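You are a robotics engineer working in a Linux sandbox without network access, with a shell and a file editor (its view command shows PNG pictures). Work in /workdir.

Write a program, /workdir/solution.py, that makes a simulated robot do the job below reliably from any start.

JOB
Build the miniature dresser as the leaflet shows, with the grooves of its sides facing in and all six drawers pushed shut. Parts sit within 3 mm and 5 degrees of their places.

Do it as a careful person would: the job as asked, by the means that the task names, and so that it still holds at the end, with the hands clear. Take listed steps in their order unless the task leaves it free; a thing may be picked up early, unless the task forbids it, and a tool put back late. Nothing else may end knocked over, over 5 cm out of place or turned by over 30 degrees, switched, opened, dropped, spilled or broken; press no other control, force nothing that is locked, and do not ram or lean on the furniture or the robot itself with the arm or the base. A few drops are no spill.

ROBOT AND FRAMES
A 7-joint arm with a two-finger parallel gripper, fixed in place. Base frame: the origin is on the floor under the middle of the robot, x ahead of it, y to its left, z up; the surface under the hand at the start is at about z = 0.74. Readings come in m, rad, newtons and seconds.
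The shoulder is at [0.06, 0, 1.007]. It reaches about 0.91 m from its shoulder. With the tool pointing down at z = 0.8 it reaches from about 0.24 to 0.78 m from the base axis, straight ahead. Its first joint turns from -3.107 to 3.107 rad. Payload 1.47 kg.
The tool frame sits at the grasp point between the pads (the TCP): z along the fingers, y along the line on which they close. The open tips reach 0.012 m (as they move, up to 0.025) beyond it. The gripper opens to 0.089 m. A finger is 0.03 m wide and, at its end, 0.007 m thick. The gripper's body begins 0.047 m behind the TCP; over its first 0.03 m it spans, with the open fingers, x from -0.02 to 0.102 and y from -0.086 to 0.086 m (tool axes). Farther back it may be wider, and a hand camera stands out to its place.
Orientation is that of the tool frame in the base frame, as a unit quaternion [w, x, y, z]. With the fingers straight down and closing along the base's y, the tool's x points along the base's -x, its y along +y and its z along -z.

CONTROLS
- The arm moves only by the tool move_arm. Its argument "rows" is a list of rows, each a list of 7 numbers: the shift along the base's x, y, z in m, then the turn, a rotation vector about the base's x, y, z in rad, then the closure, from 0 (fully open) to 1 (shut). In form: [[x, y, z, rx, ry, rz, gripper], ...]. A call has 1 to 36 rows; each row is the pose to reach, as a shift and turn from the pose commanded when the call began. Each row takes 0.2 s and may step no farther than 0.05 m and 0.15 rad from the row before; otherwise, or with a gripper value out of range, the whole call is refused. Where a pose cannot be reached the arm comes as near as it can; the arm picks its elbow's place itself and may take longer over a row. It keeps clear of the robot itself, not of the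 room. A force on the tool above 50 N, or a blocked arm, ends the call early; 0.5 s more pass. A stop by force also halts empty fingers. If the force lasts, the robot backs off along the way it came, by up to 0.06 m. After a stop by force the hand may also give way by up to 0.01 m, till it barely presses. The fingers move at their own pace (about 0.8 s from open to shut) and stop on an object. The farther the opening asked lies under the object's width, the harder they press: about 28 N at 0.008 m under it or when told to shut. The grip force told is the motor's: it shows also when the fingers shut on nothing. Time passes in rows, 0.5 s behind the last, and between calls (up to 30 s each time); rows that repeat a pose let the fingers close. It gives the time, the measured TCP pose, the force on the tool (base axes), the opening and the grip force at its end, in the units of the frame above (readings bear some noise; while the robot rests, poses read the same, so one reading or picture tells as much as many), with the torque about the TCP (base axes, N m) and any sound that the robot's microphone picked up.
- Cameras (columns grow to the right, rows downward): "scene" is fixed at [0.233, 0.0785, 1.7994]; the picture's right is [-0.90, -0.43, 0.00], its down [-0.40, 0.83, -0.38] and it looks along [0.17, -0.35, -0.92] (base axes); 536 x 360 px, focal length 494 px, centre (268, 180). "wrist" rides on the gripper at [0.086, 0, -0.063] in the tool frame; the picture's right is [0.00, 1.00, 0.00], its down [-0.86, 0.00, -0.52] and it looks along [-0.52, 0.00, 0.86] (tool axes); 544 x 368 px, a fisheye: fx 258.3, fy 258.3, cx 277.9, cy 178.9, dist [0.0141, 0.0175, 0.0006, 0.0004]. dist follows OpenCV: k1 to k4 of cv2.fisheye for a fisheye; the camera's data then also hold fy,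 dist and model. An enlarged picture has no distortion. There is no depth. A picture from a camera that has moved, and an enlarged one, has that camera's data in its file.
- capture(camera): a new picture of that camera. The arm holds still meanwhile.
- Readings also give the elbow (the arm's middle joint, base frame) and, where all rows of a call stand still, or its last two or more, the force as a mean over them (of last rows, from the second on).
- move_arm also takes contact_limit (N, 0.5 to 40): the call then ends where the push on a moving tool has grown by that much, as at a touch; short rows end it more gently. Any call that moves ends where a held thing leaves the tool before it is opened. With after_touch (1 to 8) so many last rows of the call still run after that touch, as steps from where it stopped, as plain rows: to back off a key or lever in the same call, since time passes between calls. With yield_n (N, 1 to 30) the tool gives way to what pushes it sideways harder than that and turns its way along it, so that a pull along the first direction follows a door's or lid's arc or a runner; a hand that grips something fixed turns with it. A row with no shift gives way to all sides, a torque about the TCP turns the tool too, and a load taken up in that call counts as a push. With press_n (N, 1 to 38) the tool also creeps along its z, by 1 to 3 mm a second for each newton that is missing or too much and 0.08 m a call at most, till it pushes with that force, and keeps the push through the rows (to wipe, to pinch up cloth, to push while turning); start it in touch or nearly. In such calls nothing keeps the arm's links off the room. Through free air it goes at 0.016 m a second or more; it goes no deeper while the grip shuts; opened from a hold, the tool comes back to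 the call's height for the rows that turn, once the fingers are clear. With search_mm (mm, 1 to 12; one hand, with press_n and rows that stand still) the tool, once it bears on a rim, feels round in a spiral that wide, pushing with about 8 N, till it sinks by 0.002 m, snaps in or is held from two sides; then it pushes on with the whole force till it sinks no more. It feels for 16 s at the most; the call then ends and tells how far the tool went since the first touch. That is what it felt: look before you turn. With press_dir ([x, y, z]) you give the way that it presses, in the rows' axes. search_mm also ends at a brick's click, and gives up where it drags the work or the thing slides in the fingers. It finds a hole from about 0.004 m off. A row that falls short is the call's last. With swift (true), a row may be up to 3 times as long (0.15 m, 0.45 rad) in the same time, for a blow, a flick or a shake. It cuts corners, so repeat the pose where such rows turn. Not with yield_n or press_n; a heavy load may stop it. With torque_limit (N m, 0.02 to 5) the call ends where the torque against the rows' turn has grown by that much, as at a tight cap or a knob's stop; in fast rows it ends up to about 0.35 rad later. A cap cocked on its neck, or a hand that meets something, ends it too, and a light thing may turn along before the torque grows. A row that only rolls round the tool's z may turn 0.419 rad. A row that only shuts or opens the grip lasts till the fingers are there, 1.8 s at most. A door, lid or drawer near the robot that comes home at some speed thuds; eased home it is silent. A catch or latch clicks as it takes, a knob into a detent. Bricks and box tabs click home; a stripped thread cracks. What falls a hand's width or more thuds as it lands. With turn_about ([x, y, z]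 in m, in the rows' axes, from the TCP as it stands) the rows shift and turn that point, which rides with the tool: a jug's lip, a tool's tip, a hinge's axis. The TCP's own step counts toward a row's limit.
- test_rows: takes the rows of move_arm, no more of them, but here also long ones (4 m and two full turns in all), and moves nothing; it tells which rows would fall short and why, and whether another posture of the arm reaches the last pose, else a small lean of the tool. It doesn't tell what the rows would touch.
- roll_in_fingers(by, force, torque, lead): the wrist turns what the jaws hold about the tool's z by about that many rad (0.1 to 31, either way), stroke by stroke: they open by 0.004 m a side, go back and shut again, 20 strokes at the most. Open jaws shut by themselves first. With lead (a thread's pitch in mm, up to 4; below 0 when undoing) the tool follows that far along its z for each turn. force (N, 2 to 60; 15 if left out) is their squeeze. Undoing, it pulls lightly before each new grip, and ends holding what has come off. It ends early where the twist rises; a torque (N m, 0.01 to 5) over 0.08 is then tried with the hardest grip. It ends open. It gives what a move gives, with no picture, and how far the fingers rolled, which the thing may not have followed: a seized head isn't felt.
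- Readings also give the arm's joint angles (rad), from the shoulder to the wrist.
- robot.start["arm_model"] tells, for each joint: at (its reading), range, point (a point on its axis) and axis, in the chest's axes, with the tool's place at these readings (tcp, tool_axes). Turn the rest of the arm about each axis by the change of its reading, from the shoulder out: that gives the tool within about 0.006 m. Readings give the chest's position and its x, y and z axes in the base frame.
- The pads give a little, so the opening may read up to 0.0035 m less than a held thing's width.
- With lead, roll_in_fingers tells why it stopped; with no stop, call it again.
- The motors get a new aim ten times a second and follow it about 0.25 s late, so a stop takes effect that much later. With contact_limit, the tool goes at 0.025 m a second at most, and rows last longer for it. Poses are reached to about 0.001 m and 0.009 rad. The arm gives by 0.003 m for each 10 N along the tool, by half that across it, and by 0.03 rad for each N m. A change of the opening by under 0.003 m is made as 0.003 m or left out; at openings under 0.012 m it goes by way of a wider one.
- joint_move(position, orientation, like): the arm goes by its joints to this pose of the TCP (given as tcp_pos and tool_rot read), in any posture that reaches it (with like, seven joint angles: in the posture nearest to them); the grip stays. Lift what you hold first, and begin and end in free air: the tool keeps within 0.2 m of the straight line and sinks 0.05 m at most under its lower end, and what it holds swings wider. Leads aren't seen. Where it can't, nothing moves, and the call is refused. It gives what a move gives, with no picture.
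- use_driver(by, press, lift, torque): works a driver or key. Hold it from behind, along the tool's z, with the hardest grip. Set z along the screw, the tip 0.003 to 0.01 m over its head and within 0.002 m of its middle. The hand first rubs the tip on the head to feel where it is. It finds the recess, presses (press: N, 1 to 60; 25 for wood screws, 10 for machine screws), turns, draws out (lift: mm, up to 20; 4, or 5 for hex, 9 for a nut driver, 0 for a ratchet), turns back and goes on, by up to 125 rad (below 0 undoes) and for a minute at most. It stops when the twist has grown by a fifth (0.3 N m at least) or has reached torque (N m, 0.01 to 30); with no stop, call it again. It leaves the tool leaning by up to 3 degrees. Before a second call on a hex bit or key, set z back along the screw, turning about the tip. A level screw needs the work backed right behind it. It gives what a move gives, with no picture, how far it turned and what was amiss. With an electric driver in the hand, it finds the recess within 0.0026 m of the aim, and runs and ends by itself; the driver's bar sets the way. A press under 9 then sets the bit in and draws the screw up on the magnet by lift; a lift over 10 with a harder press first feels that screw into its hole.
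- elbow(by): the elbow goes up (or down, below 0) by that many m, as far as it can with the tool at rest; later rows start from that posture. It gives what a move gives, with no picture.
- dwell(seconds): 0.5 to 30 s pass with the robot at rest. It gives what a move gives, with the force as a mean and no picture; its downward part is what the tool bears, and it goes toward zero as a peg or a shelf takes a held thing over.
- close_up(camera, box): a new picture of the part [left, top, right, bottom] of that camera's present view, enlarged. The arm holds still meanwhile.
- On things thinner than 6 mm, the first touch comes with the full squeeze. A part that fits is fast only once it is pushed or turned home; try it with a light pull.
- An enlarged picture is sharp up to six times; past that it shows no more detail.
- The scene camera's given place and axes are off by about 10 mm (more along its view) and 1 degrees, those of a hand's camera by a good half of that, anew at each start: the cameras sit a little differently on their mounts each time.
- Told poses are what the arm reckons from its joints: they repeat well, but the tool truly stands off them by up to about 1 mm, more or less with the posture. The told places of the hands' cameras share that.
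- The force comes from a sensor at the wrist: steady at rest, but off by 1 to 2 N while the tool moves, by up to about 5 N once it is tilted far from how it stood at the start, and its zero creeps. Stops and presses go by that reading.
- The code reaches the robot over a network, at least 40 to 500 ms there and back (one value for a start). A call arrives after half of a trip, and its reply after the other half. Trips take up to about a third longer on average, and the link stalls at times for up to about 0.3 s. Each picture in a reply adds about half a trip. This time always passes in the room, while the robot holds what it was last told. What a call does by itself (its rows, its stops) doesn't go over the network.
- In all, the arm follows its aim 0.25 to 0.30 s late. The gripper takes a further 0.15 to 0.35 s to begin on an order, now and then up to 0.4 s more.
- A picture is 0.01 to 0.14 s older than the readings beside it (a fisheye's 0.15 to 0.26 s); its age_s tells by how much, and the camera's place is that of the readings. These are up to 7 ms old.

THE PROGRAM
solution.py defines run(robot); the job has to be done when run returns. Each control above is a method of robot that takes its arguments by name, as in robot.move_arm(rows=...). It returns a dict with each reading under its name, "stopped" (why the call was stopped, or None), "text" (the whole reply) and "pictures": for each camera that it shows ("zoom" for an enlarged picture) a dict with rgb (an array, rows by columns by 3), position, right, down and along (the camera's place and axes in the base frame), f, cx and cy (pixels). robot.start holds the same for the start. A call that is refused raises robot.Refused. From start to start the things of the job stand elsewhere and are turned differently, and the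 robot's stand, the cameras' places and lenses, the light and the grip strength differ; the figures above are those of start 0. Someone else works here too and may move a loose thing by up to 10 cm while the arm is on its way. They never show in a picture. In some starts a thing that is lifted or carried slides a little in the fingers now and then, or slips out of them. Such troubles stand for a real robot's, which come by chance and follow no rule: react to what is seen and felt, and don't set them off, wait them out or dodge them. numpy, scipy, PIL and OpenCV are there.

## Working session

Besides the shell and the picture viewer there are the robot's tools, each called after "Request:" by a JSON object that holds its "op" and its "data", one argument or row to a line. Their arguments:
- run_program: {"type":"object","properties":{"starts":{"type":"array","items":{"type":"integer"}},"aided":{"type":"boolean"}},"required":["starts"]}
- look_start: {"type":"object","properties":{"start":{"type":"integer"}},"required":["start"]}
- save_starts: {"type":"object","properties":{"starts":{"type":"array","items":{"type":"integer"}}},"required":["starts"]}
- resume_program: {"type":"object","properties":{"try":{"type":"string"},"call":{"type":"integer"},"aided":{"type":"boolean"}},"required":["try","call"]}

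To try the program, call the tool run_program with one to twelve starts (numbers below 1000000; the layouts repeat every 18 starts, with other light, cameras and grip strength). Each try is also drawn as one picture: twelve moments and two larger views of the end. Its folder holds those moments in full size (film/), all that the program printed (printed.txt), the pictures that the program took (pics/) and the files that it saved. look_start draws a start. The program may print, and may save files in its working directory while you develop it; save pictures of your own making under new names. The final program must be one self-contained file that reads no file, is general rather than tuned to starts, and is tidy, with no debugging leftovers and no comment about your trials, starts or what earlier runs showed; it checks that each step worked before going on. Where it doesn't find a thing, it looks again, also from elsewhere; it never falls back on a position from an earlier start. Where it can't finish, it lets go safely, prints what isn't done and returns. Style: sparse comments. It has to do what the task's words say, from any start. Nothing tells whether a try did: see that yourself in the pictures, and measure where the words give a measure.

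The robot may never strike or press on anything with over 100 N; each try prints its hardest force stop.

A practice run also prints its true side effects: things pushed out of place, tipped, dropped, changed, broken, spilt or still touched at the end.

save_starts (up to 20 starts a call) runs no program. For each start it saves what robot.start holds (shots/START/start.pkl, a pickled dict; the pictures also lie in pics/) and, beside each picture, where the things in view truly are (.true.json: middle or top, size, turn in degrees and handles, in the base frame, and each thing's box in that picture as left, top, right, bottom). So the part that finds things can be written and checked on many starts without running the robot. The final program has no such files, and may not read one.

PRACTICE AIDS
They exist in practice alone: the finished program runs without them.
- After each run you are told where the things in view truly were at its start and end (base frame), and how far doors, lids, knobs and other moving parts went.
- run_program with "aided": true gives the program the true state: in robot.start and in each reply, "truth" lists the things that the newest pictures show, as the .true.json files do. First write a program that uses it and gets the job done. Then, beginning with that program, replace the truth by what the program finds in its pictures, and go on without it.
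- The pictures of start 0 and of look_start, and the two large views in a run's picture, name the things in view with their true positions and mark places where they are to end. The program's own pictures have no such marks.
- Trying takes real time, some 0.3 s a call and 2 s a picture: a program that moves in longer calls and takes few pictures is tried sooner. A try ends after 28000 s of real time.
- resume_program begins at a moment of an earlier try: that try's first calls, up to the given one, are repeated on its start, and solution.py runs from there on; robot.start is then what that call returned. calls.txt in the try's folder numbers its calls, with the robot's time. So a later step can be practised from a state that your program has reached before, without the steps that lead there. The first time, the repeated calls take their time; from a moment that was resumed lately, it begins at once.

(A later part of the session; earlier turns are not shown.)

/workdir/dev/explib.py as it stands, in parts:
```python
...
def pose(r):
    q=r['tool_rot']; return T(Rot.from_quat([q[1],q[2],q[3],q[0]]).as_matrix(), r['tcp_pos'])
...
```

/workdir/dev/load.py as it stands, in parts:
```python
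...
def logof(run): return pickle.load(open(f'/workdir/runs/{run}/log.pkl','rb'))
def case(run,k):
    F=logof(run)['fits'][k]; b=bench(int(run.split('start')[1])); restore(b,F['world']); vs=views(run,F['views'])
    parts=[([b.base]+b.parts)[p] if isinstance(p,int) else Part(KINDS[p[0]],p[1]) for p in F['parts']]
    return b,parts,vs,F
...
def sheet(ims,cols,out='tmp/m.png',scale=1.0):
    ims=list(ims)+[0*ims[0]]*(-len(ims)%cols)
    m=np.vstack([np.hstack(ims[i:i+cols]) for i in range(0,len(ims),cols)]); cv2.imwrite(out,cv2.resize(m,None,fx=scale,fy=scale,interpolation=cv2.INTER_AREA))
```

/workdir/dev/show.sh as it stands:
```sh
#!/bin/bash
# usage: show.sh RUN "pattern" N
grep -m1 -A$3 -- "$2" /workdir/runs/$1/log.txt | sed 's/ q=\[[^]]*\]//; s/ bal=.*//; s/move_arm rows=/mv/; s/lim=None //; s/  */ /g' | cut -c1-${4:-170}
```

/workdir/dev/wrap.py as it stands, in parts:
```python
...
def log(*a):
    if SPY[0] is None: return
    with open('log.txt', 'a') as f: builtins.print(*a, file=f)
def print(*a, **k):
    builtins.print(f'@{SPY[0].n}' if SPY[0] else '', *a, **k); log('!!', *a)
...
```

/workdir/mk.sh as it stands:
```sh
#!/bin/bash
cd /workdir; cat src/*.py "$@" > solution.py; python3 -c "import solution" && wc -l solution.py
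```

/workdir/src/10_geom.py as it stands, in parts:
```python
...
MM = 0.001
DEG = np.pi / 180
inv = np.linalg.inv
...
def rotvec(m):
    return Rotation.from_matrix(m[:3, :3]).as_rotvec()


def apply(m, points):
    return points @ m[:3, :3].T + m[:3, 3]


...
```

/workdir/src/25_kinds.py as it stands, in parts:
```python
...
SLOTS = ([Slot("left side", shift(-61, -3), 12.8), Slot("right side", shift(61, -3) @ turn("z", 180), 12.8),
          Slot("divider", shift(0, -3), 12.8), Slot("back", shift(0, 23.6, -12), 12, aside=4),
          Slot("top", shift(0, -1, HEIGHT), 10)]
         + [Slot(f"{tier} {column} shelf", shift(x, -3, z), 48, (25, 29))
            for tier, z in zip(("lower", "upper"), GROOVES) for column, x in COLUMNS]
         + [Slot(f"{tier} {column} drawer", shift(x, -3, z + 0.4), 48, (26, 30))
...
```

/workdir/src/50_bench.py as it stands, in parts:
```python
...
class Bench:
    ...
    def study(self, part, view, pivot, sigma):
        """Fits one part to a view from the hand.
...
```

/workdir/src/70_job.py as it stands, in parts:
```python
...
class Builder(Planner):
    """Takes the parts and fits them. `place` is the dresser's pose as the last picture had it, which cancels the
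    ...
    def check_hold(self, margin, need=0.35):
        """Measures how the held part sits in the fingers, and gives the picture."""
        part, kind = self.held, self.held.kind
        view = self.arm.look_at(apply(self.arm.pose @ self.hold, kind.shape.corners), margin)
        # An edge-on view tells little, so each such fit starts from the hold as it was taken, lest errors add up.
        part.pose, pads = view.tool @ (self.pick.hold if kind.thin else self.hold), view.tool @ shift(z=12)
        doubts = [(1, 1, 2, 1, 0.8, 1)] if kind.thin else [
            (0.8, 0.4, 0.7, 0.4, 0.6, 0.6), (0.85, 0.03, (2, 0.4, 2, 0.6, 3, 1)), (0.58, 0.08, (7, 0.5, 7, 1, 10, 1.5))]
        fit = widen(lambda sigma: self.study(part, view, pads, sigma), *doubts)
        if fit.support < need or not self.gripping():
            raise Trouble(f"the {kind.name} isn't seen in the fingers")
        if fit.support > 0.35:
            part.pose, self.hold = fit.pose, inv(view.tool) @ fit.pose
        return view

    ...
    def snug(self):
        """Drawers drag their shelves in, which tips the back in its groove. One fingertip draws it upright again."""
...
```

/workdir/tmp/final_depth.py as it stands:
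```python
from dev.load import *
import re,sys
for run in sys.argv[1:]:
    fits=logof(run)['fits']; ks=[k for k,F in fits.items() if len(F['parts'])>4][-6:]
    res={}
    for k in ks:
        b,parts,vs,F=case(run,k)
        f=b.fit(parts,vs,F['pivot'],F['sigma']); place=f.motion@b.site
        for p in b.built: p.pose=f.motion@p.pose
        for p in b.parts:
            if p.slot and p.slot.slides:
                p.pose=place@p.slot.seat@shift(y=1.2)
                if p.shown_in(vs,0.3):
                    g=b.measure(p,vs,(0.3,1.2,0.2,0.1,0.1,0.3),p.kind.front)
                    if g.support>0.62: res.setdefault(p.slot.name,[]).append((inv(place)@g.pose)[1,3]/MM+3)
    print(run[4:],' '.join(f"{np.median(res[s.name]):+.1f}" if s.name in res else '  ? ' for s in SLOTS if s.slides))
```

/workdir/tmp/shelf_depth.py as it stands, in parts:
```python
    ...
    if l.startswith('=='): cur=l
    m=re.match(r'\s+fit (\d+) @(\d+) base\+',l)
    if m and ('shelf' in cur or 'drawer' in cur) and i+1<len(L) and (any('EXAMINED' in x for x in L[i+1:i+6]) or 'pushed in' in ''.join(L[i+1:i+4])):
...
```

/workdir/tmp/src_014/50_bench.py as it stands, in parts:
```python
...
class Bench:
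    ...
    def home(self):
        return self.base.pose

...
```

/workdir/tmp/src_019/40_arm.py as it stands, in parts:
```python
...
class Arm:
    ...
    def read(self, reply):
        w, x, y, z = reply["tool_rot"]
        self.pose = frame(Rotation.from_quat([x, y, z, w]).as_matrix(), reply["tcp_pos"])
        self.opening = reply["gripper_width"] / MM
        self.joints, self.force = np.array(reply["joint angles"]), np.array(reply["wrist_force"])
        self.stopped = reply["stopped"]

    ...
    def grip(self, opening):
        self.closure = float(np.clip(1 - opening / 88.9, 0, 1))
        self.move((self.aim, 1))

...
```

View /workdir/tmp/m.png

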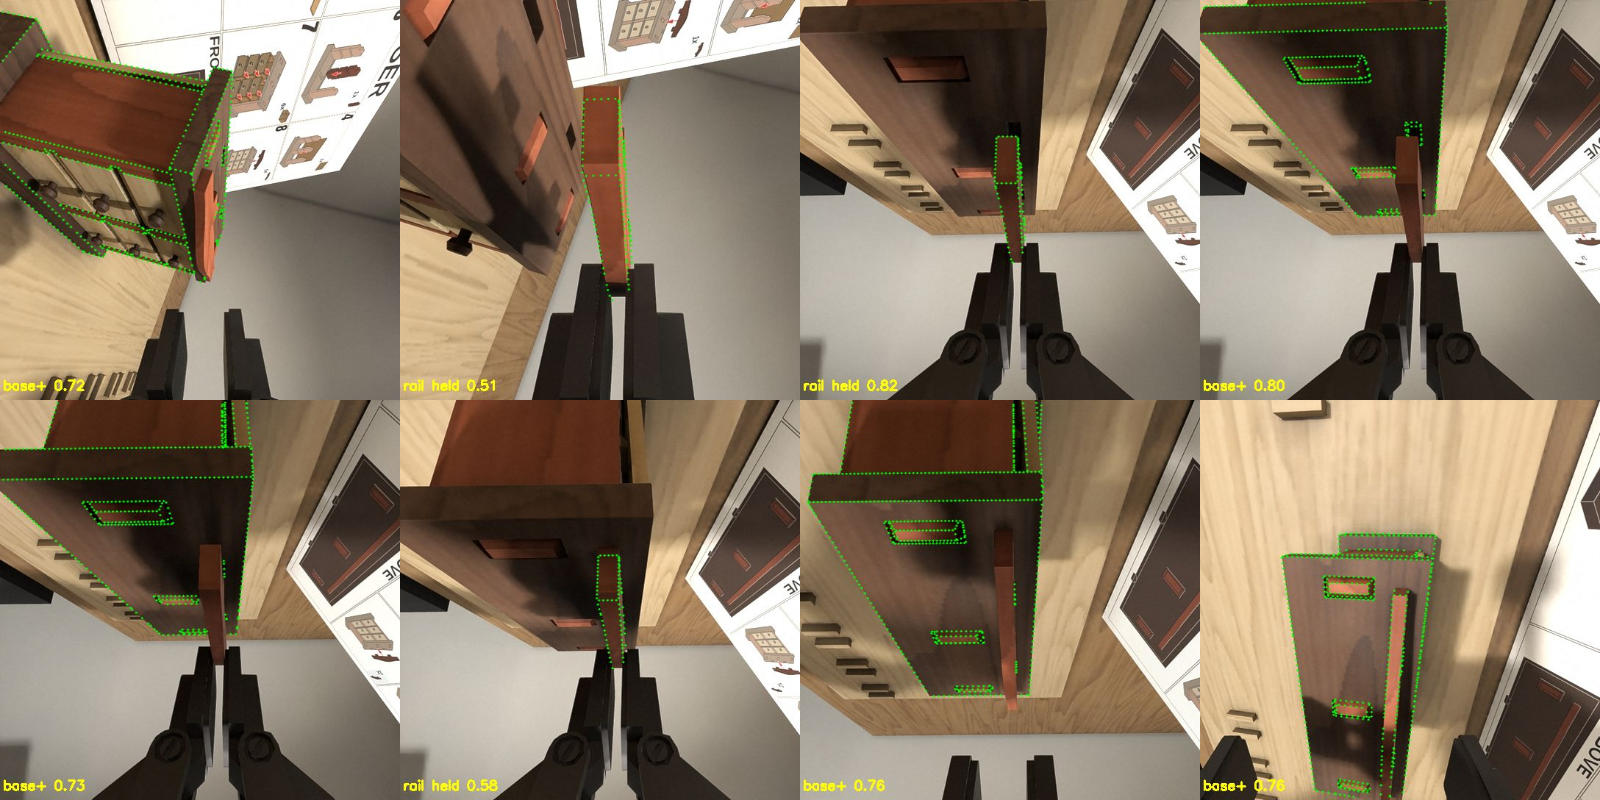

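```bash
cd /workdir && python3 tmp/final_depth.py 022_start74; cat > tmp/t.py <<'E'
from dev.load import *
for run in ['022_start74']+[f'019_start{s}' for s in (73,76,77,79,80,82,83,85,86,88,89)]:
    out=[]
    for k,F in logof(run)['fits'].items():
        w=F['world']
        if w['held'] is not None and F['parts']==[w['held']+1] and w['parts'][w['held']][0] in('back','rail') and F['sigma'][0]<0.2:
            b,parts,vs,F=case(run,k); p=parts[0]
            f=b.study(p,vs[0],F['pivot'],(1,1,2,1,0.8,1)); s=f'{p.kind.name[0]}{f.support:.2f}'
            if f.support<0.7:
                g=b.study(p,vs[0],F['pivot'],(3,1,4,1,2,1))
                if g.support>f.support+0.04:
                    d=inv(F['pivot'])@g.pose@inv(f.pose)@F['pivot']
                    s+=f'>{g.support:.2f}{np.round(d[[0,2],3]/MM,1)}{rotvec(d)[1]/DEG:.1f}'
            out.append(s)
    print(run[4:],*out)
E
python3 -m tmp.t
```

```text
 start74 +0.5 +0.5 +0.3 +0.3 -0.4 +0.1 -0.8 -0.9 -1.7 -1.9
 start74 r0.51>0.62[ 2.  -1.3]-0.4 r0.82 r0.80 r0.69>0.80[ 0.3 -0.9]-0.2
 start73 b0.54 b0.55 b0.52 b0.50 r0.76 r0.83 r0.84 r0.81
 start76 b0.61 b0.69 b0.67 b0.67 r0.77 r0.86 r0.88 r0.82
 start77 b0.55 b0.71 b0.70 b0.63 r0.77 r0.74 r0.76 r0.79
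 start79 b0.57 b0.53 b0.57 b0.54 b0.61 b0.61 b0.57 b0.66 r0.80 r0.79 r0.85 r0.82
 start80 b0.58 b0.72 b0.73 b0.73 r0.74 r0.84 r0.79 r0.86
 start82 b0.66 b0.64 b0.65 b0.58 r0.72 r0.80 r0.85 r0.85
 start83 b0.53 b0.60 b0.65 b0.53 r0.75 r0.65 r0.74 r0.65
 start85 b0.68 b0.70 b0.69 b0.71 r0.84 r0.88 r0.88 r0.91
 start86 b0.63 b0.56 b0.60 b0.61 r0.77 r0.83 r0.82 r0.84
 start88 b0.63 b0.67 b0.69 b0.64 r0.77 r0.74 r0.80 r0.84
 start89 b0.48 b0.58 b0.58 b0.57 b0.58 b0.59 b0.55>0.59[ 2.1 -1.6]0.5 b0.56 b0.55 b0.56 r0.78 r0.81 r0.74 r0.85
```

```bash
cd /workdir && python3 - <<'E'
from tmp.sub import sub
f='src/70_job.py'
sub(f,'''        doubts = [(1, 1, 2, 1, 0.8, 1)] if kind.thin else [
''','''        doubts = [(1, 1, 2, 1, 0.8, 1), (0.7, 0.08, (3, 1, 4, 1, 2, 1))] if kind.thin else [
''')
E
dev/show.sh 019_start89 "== back" 75 140; python3 - <<'E'
from dev.load import *
import re
L=open('runs/019_start89/log.txt').read(); seg=L[L.index('== back'):L.index('== top')]
ks=[int(k) for k in re.findall(r'fit (\d+) @',seg)]; print(ks)
ks=[ks[i] for i in (1,3,5,6,8,9,11,12)]
sheet([cv2.resize(cv2.imread(f'runs/019_start89/fit_{k:03d}_0.jpg'),(400,400)) for k in ks],4)
E
```

```text
== back mark 176 t=364
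 take back[-270. 33. 31.][-178. -0. -0.] cost 0.55 room 9 g [-31. 0. 102.] [ 0. 0. -1.] [ 1.4 0.76 -0. 1.12 -0.02 1.23 2.19]
 route slack 1.22 z 160
 [177] mv22 t=371.3 p=[217.3 637.2 932.5] F=[-0.3 0.3 -0.3] w=56.3 
 [178] mv4 t=373.1 p=[183.4 661.9 928.3] F=[-0.4 0.6 -0.5] w=56.3 
 [179] mv1 t=374.2 p=[183.3 662. 911.6] F=[-0.4 -0.2 0.1] w=56.3 
 [180] mv1 t=376.0 p=[183.3 661.7 910.4] F=[-0.3 0.1 0.1] w=22.4 
 fit 50 @182 back: d=[ 0. 0.81 -0. ][2.64 0. 0.02] sup=0.51
 fit 51 @182 back: d=[ 0.05 0. -0.05][0. 0.09 0. ] sup=0.52
 [183] mv12 lim=6.0 t=381.8 p=[183.9 662.3 850. ] F=[-0.7 0.6 -0.3] w=22.4 
 [184] mv1 t=383.5 p=[183.9 662.1 850.2] F=[-0.9 -0.2 0. ] w=4.0 
 [185] mv5 t=385.5 p=[184.3 662.1 874.9] F=[-0.6 -0.6 -0.5] w=4.0 
 fit 52 @187 back held: d=[-0. -0.36 -0.01][-0.3 -0. -0. ] sup=0.47
 fit 53 @187 back held: d=[-0.1 0. -0.36][-0. 0.2 -0. ] sup=0.48
 route slack 1.22 z 230
 [188] mv25 t=394.2 p=[ 308.3 548.8 1000.3] F=[-0.6 -0.2 -0.8] w=4.0 
 [189] mv5 t=396.1 p=[330.7 513.2 998.8] F=[-0.5 -0.1 -0.4] w=4.0 
 [190] mv4 t=398.0 p=[332. 512.9 885. ] F=[-0.4 -0.3 -0.3] w=4.0 
 fit 54 @192 back held: d=[0. 0.3 0. ][-0.25 0. -0.13] sup=0.57
 fit 55 @192 back held: d=[-0.09 -0. 0.58][-0. -0.2 -0. ] sup=0.58
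 fit 56 @192 base+: d=[-0.22 0.08 -0.28][ 0. -0.04 0.07] sup=0.77
 gauge True 26.6 26.9
 [193] mv5 lim=6.0 t=402.2 p=[327.3 509.7 872.6] F=[-0.7 -0.2 -0.5] w=4.0 
 fit 57 @195 back held: d=[0. 0.67 0. ][-0.21 -0. 0.01] sup=0.58
 fit 58 @195 back held: d=[ 0.63 0. -0.06][-0. 0.13 0. ] sup=0.58
 fit 59 @195 base+: d=[ 0.26 0.01 -0.32][-0.01 -0.02 -0.05] sup=0.78
 gauge True 14.9 15.3
 [196] mv1 lim=6.0 t=405.4 p=[328.8 508.8 871.7] F=[-0.8 -0.2 -0.5] w=4.0 
 [197] mv16 lim=5.0 t=408.2 p=[328.6 509.5 869.2] F=[-0.5 0.1 -0.4] w=4.0 STOP stopped in row 9: the force on the tool changed by as much as
 fit 60 @199 back held: d=[-0. 0.48 -0. ][-0.25 -0. -0.08] sup=0.55
 fit 61 @199 back held: d=[0.39 0. 0.71][-0. 0.19 -0. ] sup=0.57
 fit 62 @199 base+: d=[-0.09 -0.25 -0.29][ 0.01 -0.01 0.2 ] sup=0.79
 gauge True 10.8 10.8
!! back out back 4
 [200] mv3 t=412.0 p=[327.9 509.1 874.1] F=[-0.7 -0.2 -0.6] w=4.0 
 fit 63 @202 back held: d=[-0. 0.56 -0. ][-0.41 -0. -0.07] sup=0.58
 fit 64 @202 back held: d=[0.07 0. 0.34][ 0. -0.57 -0. ] sup=0.58
 fit 65 @202 base+: d=[-0.14 -0.02 -0.34][ 0. -0.03 0.13] sup=0.77
 gauge True 15.5 17.0
 [203] mv1 lim=6.0 t=415.3 p=[327.1 509.2 872.9] F=[-0.5 -0.2 -0.5] w=4.0 
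 [204] mv14 lim=5.0 t=418.0 p=[327.6 508.8 868.6] F=[-0.3 0.6 0.1] w=4.0 STOP stopped in row 9: the force on the tool changed by as much as 
 fit 66 @206 back held: d=[ 0. 0.35 -0. ][-0.28 0. 0.11] sup=0.58
 fit 67 @206 back held: d=[-0.01 0. 0.58][ 0. -0.9 -0. ] sup=0.59
 fit 68 @206 base+: d=[-0.05 -0.38 -0.25][ 0.01 -0.02 0.03] sup=0.80
 gauge True 10.9 12.1
!! back out back 4
 [207] mv3 t=421.8 p=[327.1 508.1 873.8] F=[-0.4 0.1 -0.6] w=4.0 
 OFF [-0.5 -0.7 0.05] 0.8999635058755393
 fit 69 @209 back held: d=[ 0. 0.33 -0. ][-0.3 0. -0.03] sup=0.55
 fit 70 @209 back held: d=[0.11 0. 0.13][ 0. -0.99 -0. ] sup=0.55
 fit 71 @209 base+: d=[ 0.12 -0.35 -0.13][-0. -0.02 0.01] sup=0.78
 gauge True 15.7 16.2
 [210] mv1 lim=6.0 t=425.2 p=[327.3 509.5 872.5] F=[-0.5 -0.2 -0.5] w=4.0 
 [211] mv16 lim=5.0 t=428.0 p=[328.2 508.8 869. ] F=[-0.4 -0.2 0.7] w=4.0 STOP stopped in row 9: the force on the tool changed by as much as
 fit 72 @213 back held: d=[ 0. 0.27 -0. ][-0.18 0. 0.04] sup=0.56
 fit 73 @213 back held: d=[0.12 0. 0.8 ][ 0. -0.11 0. ] sup=0.56
 fit 74 @213 base+: d=[ 0.27 0.18 -0.25][ 0.02 -0.02 -0. ] sup=0.78
 gauge True 9.8 10.7
!! back out back 4
 [214] mv3 t=431.7 p=[327.8 508.6 875. ] F=[-0.4 -0.2 -0.6] w=4.0 
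 fit 75 @216 back held: d=[ 0. 0.17 -0. ][-0.43 -0. -0.04] sup=0.53
 fit 76 @216 back held: d=[0.02 0. 0.14][ 0. -1.03 -0. ] sup=0.55
 fit 77 @216 base+: d=[-0.39 -0.01 -0.15][ 0.02 -0.01 0.02] sup=0.78
 gauge True 16.7 17.5
 [217] mv1 lim=6.0 t=435.1 p=[327.6 508.2 872.3] F=[-0.3 0.2 -0.7] w=4.0 
 [218] mv16 lim=5.0 t=439.2 p=[326.6 509.3 857.3] F=[-0.8 0.4 0.8] w=4.0 
 fit 78 @220 back held: d=[ 0. 0.16 -0. ][-0.3 0. -0.12] sup=0.57
 fit 79 @220 back held: d=[ 0.42 0. -0.5 ][-0. -1.01 0. ] sup=0.56
 fit 80 @220 base+: d=[ 0.05 -0.33 -0.1 ][ 0.03 -0. 0.04] sup=0.80
 gauge True -0.5 0.2
 pushed in: out -0.14 stop 0
 [221] mv1 t=443.3 p=[326.8 509.1 856.8] F=[-0.8 -0.1 0. ] w=12.0 
 [222] mv8 t=445.8 p=[327.2 508.6 916.8] F=[-0.8 0.2 -0.2] w=12.0 
== back mark 222 t=446
 fit 81 @224 base+: d=[-0.4 0. -0.31][ 0.02 -0.02 -0.01] sup=0.74
 fit 82 @224 back: d=[-0.45 1.34 -0.42][-1.49 -0.1 0.07] sup=0.57
 [50, 51, 52, 53, 54, 55, 56, 57, 58, 59, 60, 61, 62, 63, 64, 65, 66, 67, 68, 69, 70, 71, 72, 73, 74, 75, 76, 77, 78, 79, 80, 81, 82]
```

View /workdir/tmp/m.png

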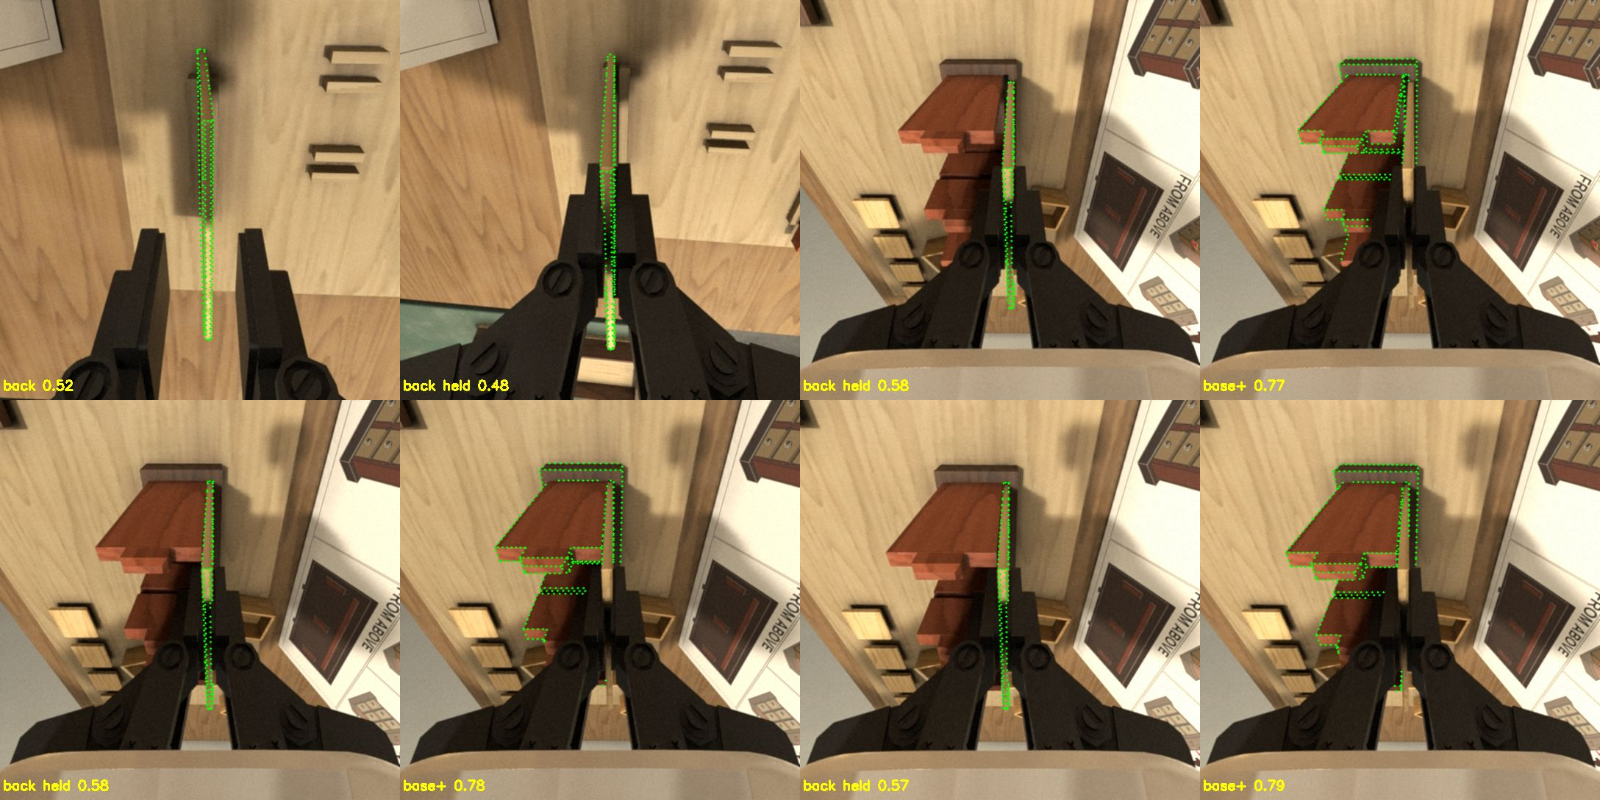

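```bash
cd /workdir && cat > dev/drops.py <<'E'

# ---- fault injection (practice only)
DROP = dict(rng=None, slots=None, left=None)
_install, _move = Builder.install, Arm.move
def install(b, slot):
    if DROP['rng'] is None:
        rng = DROP['rng'] = np.random.default_rng(int(abs(b.home[0, 3] * 1e7)) % 100000)
        DROP['slots'] = {SLOTS[k] for k in WHICH(rng)}
    if slot in DROP['slots']:
        DROP['slots'].discard(slot); DROP['left'] = DROP['rng'].uniform(0.05, 0.95); DROP['name'] = slot.name; DROP['b'] = b
    try: return _install(b, slot)
    finally: DROP['left'] = None
def move(a, *legs, touch=None):
    if DROP['left'] is None: return _move(a, *legs, touch=touch)
    share, DROP['left'] = DROP['left'], None
    n = max(1, int(share * len(legs) + 0.5))
    _move(a, *legs[:n], touch=touch)
    was = a.closure; a.grip(a.opening + 14); a.closure = was; _move(a, (a.aim, 1))
    print('DROP', DROP['name'], np.round(apply(inv(DROP['b'].home) @ a.pose @ DROP['b'].hold, DROP['b'].held.kind.shape.middle) / MM))
    a.stopped = 'dropped'
    return False
Builder.install, Arm.move = install, move
def WHICH(rng): return [rng.integers(0, 3), 4, rng.integers(5, 9), *rng.choice(np.arange(9, 15), 2, replace=False), 15]
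E
./mk.sh dev/wrap.py dev/drops.py
```

```text
1939 solution.py
```

Request:
{"op": "run_program", "data": {
  "starts": [72,73,76,80],
  "aided": true
}}

```text
start 72: the program ran to its end; ended at 768 s after 403 calls; force stops 0; side effects: none; picture: runs/023_start72/film.png
truly, at the start (base frame, m): dresser side middle [0.506, -0.152, 0.805], turned -135.0 degrees; dresser divider middle [0.552, -0.106, 0.805], turned -135.0 degrees; dresser side middle [0.597, -0.06, 0.805], turned 45.0 degrees; dresser back middle [0.652, -0.129, 0.8], turned -135.0 degrees; dresser top middle [0.45, -0.062, 0.762], turned -135.0 degrees; gallery rail middle [0.576, 0.039, 0.763], turned -135.0 degrees; drawer shelf middle [0.23, -0.279, 0.76], turned -135.0 degrees; drawer shelf middle [0.173, -0.336, 0.76], turned -135.0 degrees; drawer shelf middle [0.117, -0.392, 0.76], turned -135.0 degrees; drawer shelf middle [0.06, -0.449, 0.76], turned -135.0 degrees; miniature drawer middle [0.336, -0.493, 0.762], turned -139.0 degrees; miniature drawer middle [0.061, -0.344, 0.76], turned 50.0 degrees; miniature drawer middle [0.2, -0.603, 0.762], turned 15.0 degrees; miniature drawer middle [0.545, -0.204, 0.762], turned 136.0 degrees; miniature drawer middle [0.23, -0.419, 0.762], turned -150.0 degrees; miniature drawer middle [0.094, -0.533, 0.762], turned -85.0 degrees
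truly, at the end (base frame, m): dresser side middle [0.478, -0.251, 0.813], turned -135.0 degrees; dresser divider middle [0.434, -0.294, 0.813], turned -135.0 degrees; dresser side middle [0.391, -0.337, 0.813], turned 45.0 degrees; dresser back middle [0.453, -0.313, 0.807], turned -135.0 degrees; dresser top middle [0.432, -0.196, 0.759], turned -139.0 degrees; gallery rail middle [0.576, 0.039, 0.763], turned -135.0 degrees; drawer shelf middle [0.23, -0.279, 0.76], turned -135.0 degrees; drawer shelf middle [0.173, -0.336, 0.76], turned -135.0 degrees; drawer shelf middle [0.117, -0.392, 0.76], turned -135.0 degrees; drawer shelf middle [0.06, -0.449, 0.76], turned -135.0 degrees; miniature drawer middle [0.336, -0.493, 0.762], turned -139.0 degrees; miniature drawer middle [0.061, -0.344, 0.76], turned 49.0 degrees; miniature drawer middle [0.2, -0.603, 0.762], turned 15.0 degrees; miniature drawer middle [0.327, -0.398, 0.762], turned 135.0 degrees; miniature drawer middle [0.23, -0.419, 0.762], turned -150.0 degrees; miniature drawer middle [0.094, -0.533, 0.762], turned -85.0 degrees
@185 DROP divider [-181.  -38.  193.]
@185 divider: the arm was stopped on its way (dropped)
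@268 DROP top [-68. -41. 144.]
@268 top: the arm was stopped on its way (dropped)
@319 make room top
@337 make room top
@337 top: no top can be brought to its place
@352 make room top
@352 top: no top can be brought to its place
@365 make room top
@365 top: no top can be brought to its place
@377 make room top
@377 top: no top can be brought to its place
@389 make room top
@389 top: no top can be brought to its place
@401 make room top
@401 top: no top can be brought to its place
@401 Stopped: the top couldn't be fitted.
@401 drift [0.9  0.02] -0.1
@402 Not done: top, lower left shelf, lower right shelf, upper left shelf, upper right shelf, bottom left drawer, bottom right drawer, middle left drawer, middle right drawer, upper left drawer, upper right drawer, rail.
@402 t 767.4

start 73: the program ran to its end; ended at 1727 s after 887 calls; force stops 0; side effects: none; picture: runs/023_start73/film.png
truly, at the start (base frame, m): dresser side middle [0.223, 0.576, 0.805], turned -45.0 degrees; dresser divider middle [0.177, 0.622, 0.805], turned -45.0 degrees; dresser side middle [0.131, 0.668, 0.805], turned 135.0 degrees; dresser back middle [0.2, 0.723, 0.8], turned -45.0 degrees; dresser top middle [0.132, 0.521, 0.762], turned -45.0 degrees; gallery rail middle [0.032, 0.647, 0.763], turned -45.0 degrees; drawer shelf middle [0.35, 0.301, 0.76], turned -45.0 degrees; drawer shelf middle [0.407, 0.244, 0.76], turned -45.0 degrees; drawer shelf middle [0.463, 0.187, 0.76], turned -45.0 degrees; drawer shelf middle [0.52, 0.131, 0.76], turned -45.0 degrees; miniature drawer middle [0.625, 0.165, 0.761], turned 104.0 degrees; miniature drawer middle [0.582, 0.371, 0.762], turned -66.0 degrees; miniature drawer middle [0.676, 0.249, 0.762], turned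 -180.0 degrees; miniature drawer middle [0.438, 0.342, 0.762], turned 2.0 degrees; miniature drawer middle [0.276, 0.335, 0.762], turned 110.0 degrees; miniature drawer middle [0.542, 0.226, 0.762], turned -137.0 degrees
truly, at the end (base frame, m): dresser side middle [0.259, 0.544, 0.813], turned -44.0 degrees; dresser divider middle [0.303, 0.501, 0.813], turned -44.0 degrees; dresser side middle [0.347, 0.459, 0.813], turned 136.0 degrees; dresser top middle [0.305, 0.503, 0.863], turned -44.0 degrees; gallery rail middle [0.292, 0.54, 0.882], turned -44.0 degrees; drawer shelf middle [0.326, 0.48, 0.798], turned 136.0 degrees; drawer shelf middle [0.281, 0.523, 0.83], turned 136.0 degrees; drawer shelf middle [0.281, 0.523, 0.798], turned -44.0 degrees; drawer shelf middle [0.326, 0.48, 0.83], turned -44.0 degrees; miniature drawer middle [0.278, 0.52, 0.845], turned -44.0 degrees; miniature drawer middle [0.323, 0.477, 0.782], turned -44.0 degrees; miniature drawer middle [0.323, 0.477, 0.845], turned -44.0 degrees; miniature drawer middle [0.323, 0.477, 0.813], turned -44.0 degrees; miniature drawer middle [0.278, 0.52, 0.813], turned -44.0 degrees; miniature drawer middle [0.278, 0.52, 0.782], turned -44.0 degrees; dresser plinth middle [0.305, 0.503, 0.759], turned -44.0 degrees
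@128 DROP left side [-61.  -3.  71.]
@128 left side: the arm didn't get there (dropped)
@261 DROP top [-174. -157.  143.]
@261 top: the arm was stopped on its way (dropped)
@385 DROP upper left shelf [-30. -96. 142.]
@385 upper left shelf: the arm was stopped on its way (dropped)
@526 back out bottom right drawer 4
@561 DROP middle left drawer [151.  53. 165.]
@561 middle left drawer: the arm was stopped on its way (dropped)
@685 make room upper right drawer
@716 DROP upper right drawer [119. -54. 143.]
@716 upper right drawer: the arm was stopped on its way (dropped)
@779 DROP rail [-75. -31. 138.]
@779 rail: the arm was stopped on its way (dropped)
@886 drift [-39.14 -45.74] 0.8
@887 The dresser is built and its drawers are shut.
@887 t 1726.3

start 76: the program ran to its end; ended at 1449 s after 862 calls; force stops 0; side effects: none; picture: runs/023_start76/film.png
truly, at the start (base frame, m): dresser side middle [0.415, 0.25, 0.805], turned -90.0 degrees; dresser divider middle [0.415, 0.315, 0.805], turned -90.0 degrees; dresser side middle [0.415, 0.38, 0.805], turned 90.0 degrees; dresser back middle [0.502, 0.37, 0.8], turned -90.0 degrees; dresser top middle [0.312, 0.275, 0.762], turned -90.0 degrees; gallery rail middle [0.33, 0.435, 0.763], turned -90.0 degrees; drawer shelf middle [0.31, -0.035, 0.76], turned -90.0 degrees; drawer shelf middle [0.31, -0.115, 0.76], turned -90.0 degrees; drawer shelf middle [0.31, -0.195, 0.76], turned -90.0 degrees; drawer shelf middle [0.31, -0.275, 0.76], turned -90.0 degrees; miniature drawer middle [0.413, -0.069, 0.762], turned -94.0 degrees; miniature drawer middle [0.551, -0.157, 0.762], turned 77.0 degrees; miniature drawer middle [0.551, -0.282, 0.762], turned -85.0 degrees; miniature drawer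 middle [0.279, 0.081, 0.762], turned -161.0 degrees; miniature drawer middle [0.231, -0.038, 0.759], turned -35.0 degrees; miniature drawer middle [0.392, -0.25, 0.762], turned 175.0 degrees
truly, at the end (base frame, m): dresser side middle [0.467, 0.161, 0.813], turned -89.0 degrees; dresser divider middle [0.467, 0.1, 0.813], turned -89.0 degrees; dresser side middle [0.468, 0.039, 0.813], turned 91.0 degrees; dresser top middle [0.469, 0.1, 0.863], turned -89.0 degrees; gallery rail middle [0.488, 0.101, 0.874], turned -90.0 degrees; drawer shelf middle [0.468, 0.069, 0.798], turned 91.0 degrees; drawer shelf middle [0.468, 0.069, 0.83], turned -89.0 degrees; drawer shelf middle [0.468, 0.131, 0.83], turned -89.0 degrees; drawer shelf middle [0.468, 0.131, 0.798], turned 91.0 degrees; miniature drawer middle [0.464, 0.131, 0.845], turned -89.0 degrees; miniature drawer middle [0.463, 0.069, 0.782], turned -89.0 degrees; miniature drawer middle [0.462, 0.131, 0.813], turned -89.0 degrees; miniature drawer middle [0.463, 0.069, 0.813], turned -89.0 degrees; miniature drawer middle [0.463, 0.069, 0.845], turned -89.0 degrees; miniature drawer middle [0.462, 0.131, 0.782], turned -89.0 degrees; dresser leaflet middle [0.692, 0.114, 0.873], turned -88.0 degrees
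@157 DROP divider [-182.  -37.  193.]
@157 divider: the arm was stopped on its way (dropped)
@276 DROP top [-176. -155.  143.]
@276 top: the arm was stopped on its way (dropped)
@329 DROP lower left shelf [ 214. -159.  134.]
@329 lower left shelf: the arm was stopped on its way (dropped)
@611 DROP middle right drawer [  22. -133.   33.]
@611 middle right drawer: the arm was stopped on its way (dropped)
@675 DROP upper left drawer [ 12. -64. 141.]
@675 upper left drawer: the arm was stopped on its way (dropped)
@722 make room upper right drawer
@787 DROP rail [-250.  -61.  138.]
@787 rail: the arm was stopped on its way (dropped)
@861 drift [-0.16  2.14] 0.8
@862 The dresser is built and its drawers are shut.
@862 t 1448.6

start 80: the program ran to its end; ended at 3240 s after 1477 calls; force stops 0; side effects: none; picture: runs/023_start80/film.png
truly, at the start (base frame, m): dresser side middle [0.293, 0.576, 0.805], turned -45.0 degrees; dresser divider middle [0.247, 0.622, 0.805], turned -45.0 degrees; dresser side middle [0.202, 0.668, 0.805], turned 135.0 degrees; dresser back middle [0.27, 0.723, 0.8], turned -45.0 degrees; dresser top middle [0.203, 0.521, 0.762], turned -45.0 degrees; gallery rail middle [0.103, 0.647, 0.763], turned -45.0 degrees; drawer shelf middle [0.421, 0.301, 0.76], turned -45.0 degrees; drawer shelf middle [0.477, 0.244, 0.76], turned -45.0 degrees; drawer shelf middle [0.534, 0.187, 0.76], turned -45.0 degrees; drawer shelf middle [0.59, 0.131, 0.76], turned -45.0 degrees; miniature drawer middle [0.391, 0.646, 0.762], turned 139.0 degrees; miniature drawer middle [0.663, 0.374, 0.762], turned -39.0 degrees; miniature drawer middle [0.776, 0.251, 0.762], turned 43.0 degrees; miniature drawer middle [0.476, 0.374,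 0.762], turned 154.0 degrees; miniature drawer middle [0.599, 0.291, 0.762], turned 51.0 degrees; miniature drawer middle [0.662, 0.221, 0.762], turned -9.0 degrees
truly, at the end (base frame, m): dresser side middle [0.325, 0.547, 0.813], turned -46.0 degrees; dresser divider middle [0.368, 0.503, 0.813], turned -46.0 degrees; dresser side middle [0.41, 0.459, 0.813], turned 134.0 degrees; dresser top middle [0.369, 0.505, 0.863], turned -46.0 degrees; gallery rail middle [0.383, 0.518, 0.874], turned -46.0 degrees; drawer shelf middle [0.389, 0.481, 0.83], turned 135.0 degrees; drawer shelf middle [0.389, 0.481, 0.798], turned 134.0 degrees; drawer shelf middle [0.346, 0.526, 0.798], turned 134.0 degrees; drawer shelf middle [0.347, 0.526, 0.83], turned 134.0 degrees; miniature drawer middle [0.343, 0.523, 0.845], turned -45.0 degrees; miniature drawer middle [0.343, 0.522, 0.813], turned -46.0 degrees; miniature drawer middle [0.386, 0.478, 0.813], turned -46.0 degrees; miniature drawer middle [0.387, 0.479, 0.845], turned -46.0 degrees; miniature drawer middle [0.343, 0.523, 0.782], turned -46.0 degrees; miniature drawer middle [0.386, 0.478, 0.782], turned -46.0 degrees; dresser plinth middle [0.37, 0.505, 0.759], turned -46.0 degrees
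@105 DROP left side [-62.  -3.  72.]
@105 left side: the arm didn't get there (dropped)
@239 DROP top [-153. -132.  143.]
@239 top: the arm was stopped on its way (dropped)
@366 DROP upper left shelf [ 106. -146.  139.]
@366 upper left shelf: the arm was stopped on its way (dropped)
@466 DROP bottom left drawer [ 86. -67. 143.]
@466 bottom left drawer: the arm was stopped on its way (dropped)
@579 bottom left drawer: it isn't seen in its place
@683 bottom left drawer: it isn't seen in its place
@796 bottom left drawer: it isn't seen in its place
@896 bottom left drawer: it isn't seen in its place
@1001 bottom left drawer: it isn't seen in its place
@1135 make room middle right drawer
@1167 DROP middle right drawer [ -16. -115.   45.]
@1167 middle right drawer: the arm didn't get there (dropped)
@1213 make room upper left drawer
@1222 upper left drawer: the fingers didn't get hold of the drawer
@1291 make room upper left drawer
@1341 make room upper right drawer
@1404 DROP rail [-233.  -79.  137.]
@1404 rail: the arm was stopped on its way (dropped)
@1474 drift [-46.51 -48.7 ] -0.6
@1477 The dresser is built and its drawers are shut.
@1477 t 3239.4
```

```bash
cd /workdir
dev/show.sh 023_start73 "DROP left side" 75 150
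```

```text
!! DROP left side [-61. -3. 71.]
!! left side: the arm didn't get there (dropped)
 set down [-149.1 -54.01 -8.01]
 [129] mv4 t=309.9 p=[223.5 578.1 868.2] F=[1.6 0.8 2.5] w=48.1 
 OFF [0.87 0.74 1.9 ] 0.30119988238919254
 fit 11 @131 side held: d=[0.62 0.69 0.23][ 0.03 0.39 -0.04] sup=0.13
 fit 12 @131 side held: d=[-0.55 0.55 -2.82][-0.15 -2.11 -0.24] sup=0.19
 fit 13 @131 side held: d=[ 13.09 0.6 -10.98][ 0.2 -1.21 -0.1 ] sup=0.25
 [132] mv13 lim=4.0 t=313.6 p=[222. 578.3 866.8] F=[ 0.5 -0.2 0.1] w=48.1 STOP stopped in row 3: the force on the tool changed by as much as was asked
 [133] mv1 t=315.1 p=[222. 577.5 866.9] F=[ 0. -0.3 -0.1] w=56.4 
 [134] mv8 t=317.6 p=[221.6 576.9 927.1] F=[ 0.6 -0.4 -0.3] w=56.4 
 OFF [-0.02 -1.43 0.3 ] 0.5843273321540698
 [135] mv4 t=319.5 p=[234.2 621.1 961.2] F=[ 0.5 -0.1 -0.3] w=56.4 
 [136] mv1 t=321.4 p=[234.1 621. 961. ] F=[ 0.4 -0.1 -0.3] w=88.8 
 [139] mv5 t=325.1 p=[331.2 525.6 960.6] F=[ 0.9 0. -0.4] w=88.8 
 route slack 1.22 z 192
 [142] mv6 t=329.1 p=[199.7 508.1 960.1] F=[0.8 0. 0. ] w=88.8 
 judge divider[-215. -54. 36.][ 0. 0. -0.] 0.70 views 2 like 0.57
 judge side[-280. -54. 36.][ 0. 0. 180.] 0.75 views 2 like 0.58
 judge rail[-335. -140. -5.][-2. -0. 0.] 0.61 views 2 like 0.52
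 judge top[-175. -158. -7.][ -0. -180. -0.] 0.69 views 3 like 0.77
 judge back[-270. 32. 30.][-176. -0. -0.] 0.49 views 1 like 0.85
 judge side[-101. -54. 42.][-0. 0. 1.] 0.61 views 3 like 0.62
 route slack 1.22 z 192
 [145] mv22 t=338.4 p=[284.2 525.6 986.5] F=[ 0.4 0.3 -0.2] w=88.8 
 [146] mv2 t=339.8 p=[297. 525.5 992. ] F=[ 0.4 0.1 -0.4] w=88.8 
 identify side[-101. -54. 43.][-0. 0. 1.] same=True
 judge side[-101. -54. 43.][-0. 0. 1.] 0.66 views 4 like 0.58
 FOUND 16 drawer[165. -63. -7.][ 1. 0. 47.] drawer[252. 63. -6.][ 0. 0. -21.] divider[-215. -54. 36.][ 0. 0. -0.] drawer[ 57. -189. -7.][ 1. 0. 156.] 
 route slack 1.22 z 223
 [149] mv6 t=345.1 p=[ 327.3 520.3 1040.2] F=[ 0. -0.3 -1. ] w=88.8 
 fit 14 @151 base: d=[ 0.02 -0.77 0. ][-0. -0. -0.06] sup=0.04
 fit 15 @151 base: d=[-0.26 5.19 -0. ][0. 0. 1.37] sup=0.15
 fit 16 @151 base: d=[0.76 0.47 0.01][ 0. -0. -0.73] sup=0.80
 fit 17 @151 base: d=[ 0.57 -0.24 -0. ][ 0. -0. -0.45] sup=0.38
 fit 18 @151 base: d=[0.66 0.08 0. ][ 0. -0. -1.01] sup=0.40
 fit 19 @151 base: d=[0.45 0.3 0.02][-0. -0. -0.23] sup=0.34
 fit 20 @151 base: d=[-9.82 1.07 0.01][-0. 0. -0.61] sup=0.33
== left side mark 151 t=346
 take side[-101. -54. 43.][-0. 0. 1.] cost 0.45 room 9 g [ 0. 0. 81.] [ 0. 0. -1.] [1.22 0.41 0. 1.67 0.01 1.06 1.99]
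 route slack 1.22 z 272
 [152] mv8 t=350.8 p=[257.5 543.7 909.7] F=[ 0.6 -0.3 -0.5] w=88.8 
 [153] mv1 t=352.2 p=[257.7 543.8 909.9] F=[ 0.8 -0.2 -0.4] w=66.0 
 fit 21 @155 side: d=[0.19 0.05 0.15][-0.08 0.16 0.15] sup=0.74
 identify side[-101. -53. 44.][-0. 0. 1.] same=True
 [156] mv12 lim=6.0 t=359.3 p=[258.1 543.5 849.2] F=[ 0.8 -0.1 -0.5] w=66.0 
 [157] mv1 t=360.9 p=[258.2 543.6 849.4] F=[ 0.7 -0.4 -0.1] w=48.1 
 [158] mv5 t=362.8 p=[258.1 543.7 874.9] F=[ 0.5 -0.3 -0.5] w=48.1 
 fit 22 @160 side held: d=[-0.4 -1.01 -0.04][-0.33 0.13 0.16] sup=0.68
 fit 23 @160 side held: d=[-0.47 -1.01 0.01][-0.34 0.19 0.16] sup=0.69
 [161] mv1 t=366.0 p=[257. 543.7 877.8] F=[ 0.6 -0.3 -0.5] w=48.1 
 fit 24 @163 side held: d=[-0.01 -0.05 0.37][-0.03 0.28 -0.04] sup=0.75
 fit 25 @163 side held: d=[-0.17 -0.04 0.5 ][-0.03 0.44 -0.05] sup=0.75
 fit 26 @163 base: d=[ 0.8 -0.24 -0.09][-0. 0. -0.38] sup=0.85
 gauge True 27.9 28.1
 [164] mv5 lim=6.0 t=370.1 p=[258.1 543.4 864.5] F=[ 0.7 -0.5 -0.7] w=48.1 
 fit 27 @166 side held: d=[-0.36 -0.06 -0.11][ 0.07 0.13 -0.09] sup=0.72
 fit 28 @166 side held: d=[-0.46 -0.06 -0.04][ 0.07 0.25 -0.12] sup=0.72
 fit 29 @166 base: d=[-0.05 0.16 -0.12][-0. 0. -0.15] sup=0.86
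 gauge True 14.8 15.1
 [167] mv1 lim=6.0 t=373.5 p=[258.1 543.3 864.5] F=[ 0.6 -0.6 -0.5] w=48.1 
 [168] mv16 lim=5.0 t=377.6 p=[258.1 543.5 849.5] F=[ 0.7 -0.5 1.7] w=48.1 
 OFF [0.11 0.61 1.36] 0.3822334682603035
 fit 30 @170 side held: d=[0.35 0.07 0.05][-0.04 -0.18 0.01] sup=0.76
 fit 31 @170 side held: d=[ 0.46 0.07 -0.04][-0.04 -0.3 0.02] sup=0.76
 fit 32 @170 base: d=[-0.12 0.69 -0.13][-0. 0. -0.19] sup=0.86
 gauge True -0.3 -0.1
 pushed in: out -0.17 stop 0
 [171] mv1 t=381.5 p=[258.1 543. 848.2] F=[ 0.4 -0.2 -0.2] w=56.4 
 OFF [ 0. -0.5 -1.3] 1.1236462153601789e-16
 [172] mv8 t=384.0 p=[257.7 542.3 908.5] F=[ 0.7 -0.4 0.1] w=56.4 
== left side mark 172 t=384
 fit 33 @174 base: d=[-0.19 0. -0.15][-0. 0. -0.06] sup=0.85
 fit 34 @174 side: d=[ 0.22 0.06 -0.34][-0.1 0.45 0.36] sup=0.76
 EXAMINED left side out -0.3 True site [-40.7 -48.48] 0.7
== right side mark 174 t=385
```

```bash
cd /workdir && grep -A400 -m1 "DROP rail" runs/023_start73/log.txt | grep -v "^  \[.*lim=None.*[0-9]\] $" | sed 's/ q=\[[^]]*\]//; s/ bal=.*//; s/move_arm rows=/mv/; s/lim=None //; s/  */ /g' | cut -c1-150 | head -90
```

```text
!! DROP rail [-75. -31. 138.]
!! rail: the arm was stopped on its way (dropped)
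 [780] mv4 t=1546.9 p=[303.3 584.5 960.4] F=[ 0.8 -0.5 0.2] w=0.0 
 route slack 1.30 z 192
 FOUND 15
 route slack 1.22 z 192
 [802] mv7 t=1578.8 p=[667.5 195.2 959.7] F=[ 0.8 -0.7 0.6] w=88.3 
 route slack 1.25 z 191
 planned [-0.07 0.19 0.02 1.88 0.53 1.3 -2.09]
 route slack 1.25 z 191
 route slack 1.22 z 192
 planned [ 0.75 -0.3 -0.05 2.48 0.66 0.83 -1.55]
 route slack 1.22 z 192
 planned [ 1.42 -0.22 -0.07 2.48 0.53 0.45 -0.91]
 route slack 1.25 z 192
 FOUND 15
 route slack 1.25 z 192
 route slack 1.22 z 192
 route slack 1.22 z 192
 OFF [-1.3 0.72 0.54] 0.19993765567668711
 route slack 1.24 z 192
 route slack 1.24 z 192
 route slack 1.24 z 192
 route slack 1.24 z 192
 [841] mv9 t=1642.8 p=[447.7 467.2 960.5] F=[ 0.6 -1.2 0.1] w=88.3 
 route slack 1.24 z 192
 route slack 1.22 z 192
 planned [ 0.37 0.43 0.06 1.59 0.58 1.1 -1.66]
 route slack 1.24 z 192
 route slack 1.24 z 191
 route slack 1.22 z 191
 FOUND 15
 route slack 1.22 z 191
 planned [ 0.93 -0.07 -0. 2.05 0.55 0.88 -1.19]
 [861] joint_move rows=0 t=1681.8 p=[ 316.6 465.7 1040.3] F=[ 0.9 -1.1 0.2] w=88.3 
 fit 376 @863 base+: d=[-0.8 -0.58 0.05][-0. 0. 0.16] sup=0.70
 fit 377 @863 base+: d=[-0.79 1.35 0.05][0. 0. 0.16] sup=0.71
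 fit 378 @863 base+: d=[1.19 1.17 0.04][ 0. -0. 0.18] sup=0.42
 fit 379 @863 base+: d=[-0.9 1.17 0.03][-0. -0. 0.22] sup=0.44
 fit 380 @863 base+: d=[ 1.2 1.1 -0.09][-0. -0. 0.38] sup=0.21
 fit 381 @863 base+: d=[ 1.08 0.47 -0.04][-0. -0. 1.13] sup=0.21
== rail mark 863 t=1683
 fit 382 @865 base+: d=[-0.08 0.09 0.2 ][-0. 0.01 0.01] sup=0.64
 fit 383 @865 rail: d=[-0.04 -0.95 0.09][ 1.85 0.08 -0.99] sup=0.63
 EXAMINED rail out 0.1 True site [-40.21 -46.23] 1.1
 [866] mv1 t=1688.8 p=[ 316.6 465.8 1040.1] F=[ 0.8 -1.1 0.2] w=79.6 
 route slack 1.24 z 272
 fit 384 @869 base+: d=[ 0.46 -0.49 -0.24][ 0.04 -0.12 0.08] sup=0.57
 fit 385 @869 base+: d=[ 0.47 -0.49 -0.26][ 0.04 -0.12 0.08] sup=0.58
 [870] mv13 lim=4.0 t=1697.5 p=[302.3 501.6 857.1] F=[ 0.8 -1. 0.3] w=79.6 
 [871] mv8 lim=4.0 t=1700.0 p=[297.1 496.7 857.2] F=[ 1.2 -0.8 0.6] w=79.6 
 route slack 1.20 z 160
== bottom left drawer mark 874 t=1708
 fit 386 @876 base+: d=[0.07 0.21 0.59][ 0.01 0.28 -0.15] sup=0.63
 fit 387 @876 drawer: d=[-0.04 -0.47 -0. ][ 0.03 -0. -0.03] sup=0.66
 EXAMINED bottom left drawer out 0.5 True site [-39.59 -46.58] 1.0
== bottom right drawer mark 876 t=1709
 fit 388 @878 base+: d=[ 0.1 0.31 -0.02][-0.02 0.27 -0.04] sup=0.63
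 fit 389 @878 drawer: d=[-0.09 -0.16 -0.01][ 0.02 -0. -0.06] sup=0.60
 EXAMINED bottom right drawer out 0.2 True site [-39.47 -46.25] 1.0
== middle left drawer mark 878 t=1712
 fit 390 @880 base+: d=[ 0.1 -0.26 0.39][ 0. 0.24 -0.05] sup=0.61
 fit 391 @880 base+: d=[ 0.1 -0.26 0.39][ 0. 0.24 -0.05] sup=0.61
 fit 392 @880 drawer: d=[ 0.16 -0.17 -0.02][ 0.04 -0. 0.13] sup=0.64
 EXAMINED middle left drawer out 0.2 True site [-39.48 -46.53] 1.0
== middle right drawer mark 880 t=1714
 fit 393 @882 base+: d=[ 0.21 0.62 -0.34][-0.01 0.19 -0.08] sup=0.64
 fit 394 @882 drawer: d=[ 0.05 -0.3 -0. ][ 0.02 -0. 0.05] sup=0.55
 EXAMINED middle right drawer out 0.3 True site [-39.36 -45.87] 0.9
== upper left drawer mark 882 t=1717
 fit 395 @884 base+: d=[ 0.1 -0.58 0.28][ 0. 0.12 -0.21] sup=0.46
 fit 396 @884 base+: d=[ 0.1 -0.61 0.29][ 0. 0.11 -0.25] sup=0.46
 fit 397 @884 drawer: d=[ 0.07 -0.42 -0.02][ 0.05 -0. 0.06] sup=0.65
 EXAMINED upper left drawer out 0.4 True site [-39.28 -46.56] 0.7
== upper right drawer mark 884 t=1719
 fit 398 @886 base+: d=[ 0.29 0.88 -0.37][0.01 0.07 0.13] sup=0.55
 fit 399 @886 base+: d=[ 0.3 0.9 -0.38][0.01 0.07 0.13] sup=0.54
 fit 400 @886 drawer: d=[-0.05 -0.55 -0.02][ 0.04 -0. -0.02] sup=0.70
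 EXAMINED upper right drawer out 0.5 True site [-39.14 -45.74] 0.8
!! drift [-39.14 -45.74] 0.8
 route slack 1.22 z 162
 [887] mv12 t=1726.3 p=[ 345.5 493.8 1040.6] F=[ 1. -1.3 0.3] w=79.6 
!! The dresser is built and its drawers are shut.
!! t 1726.3
```

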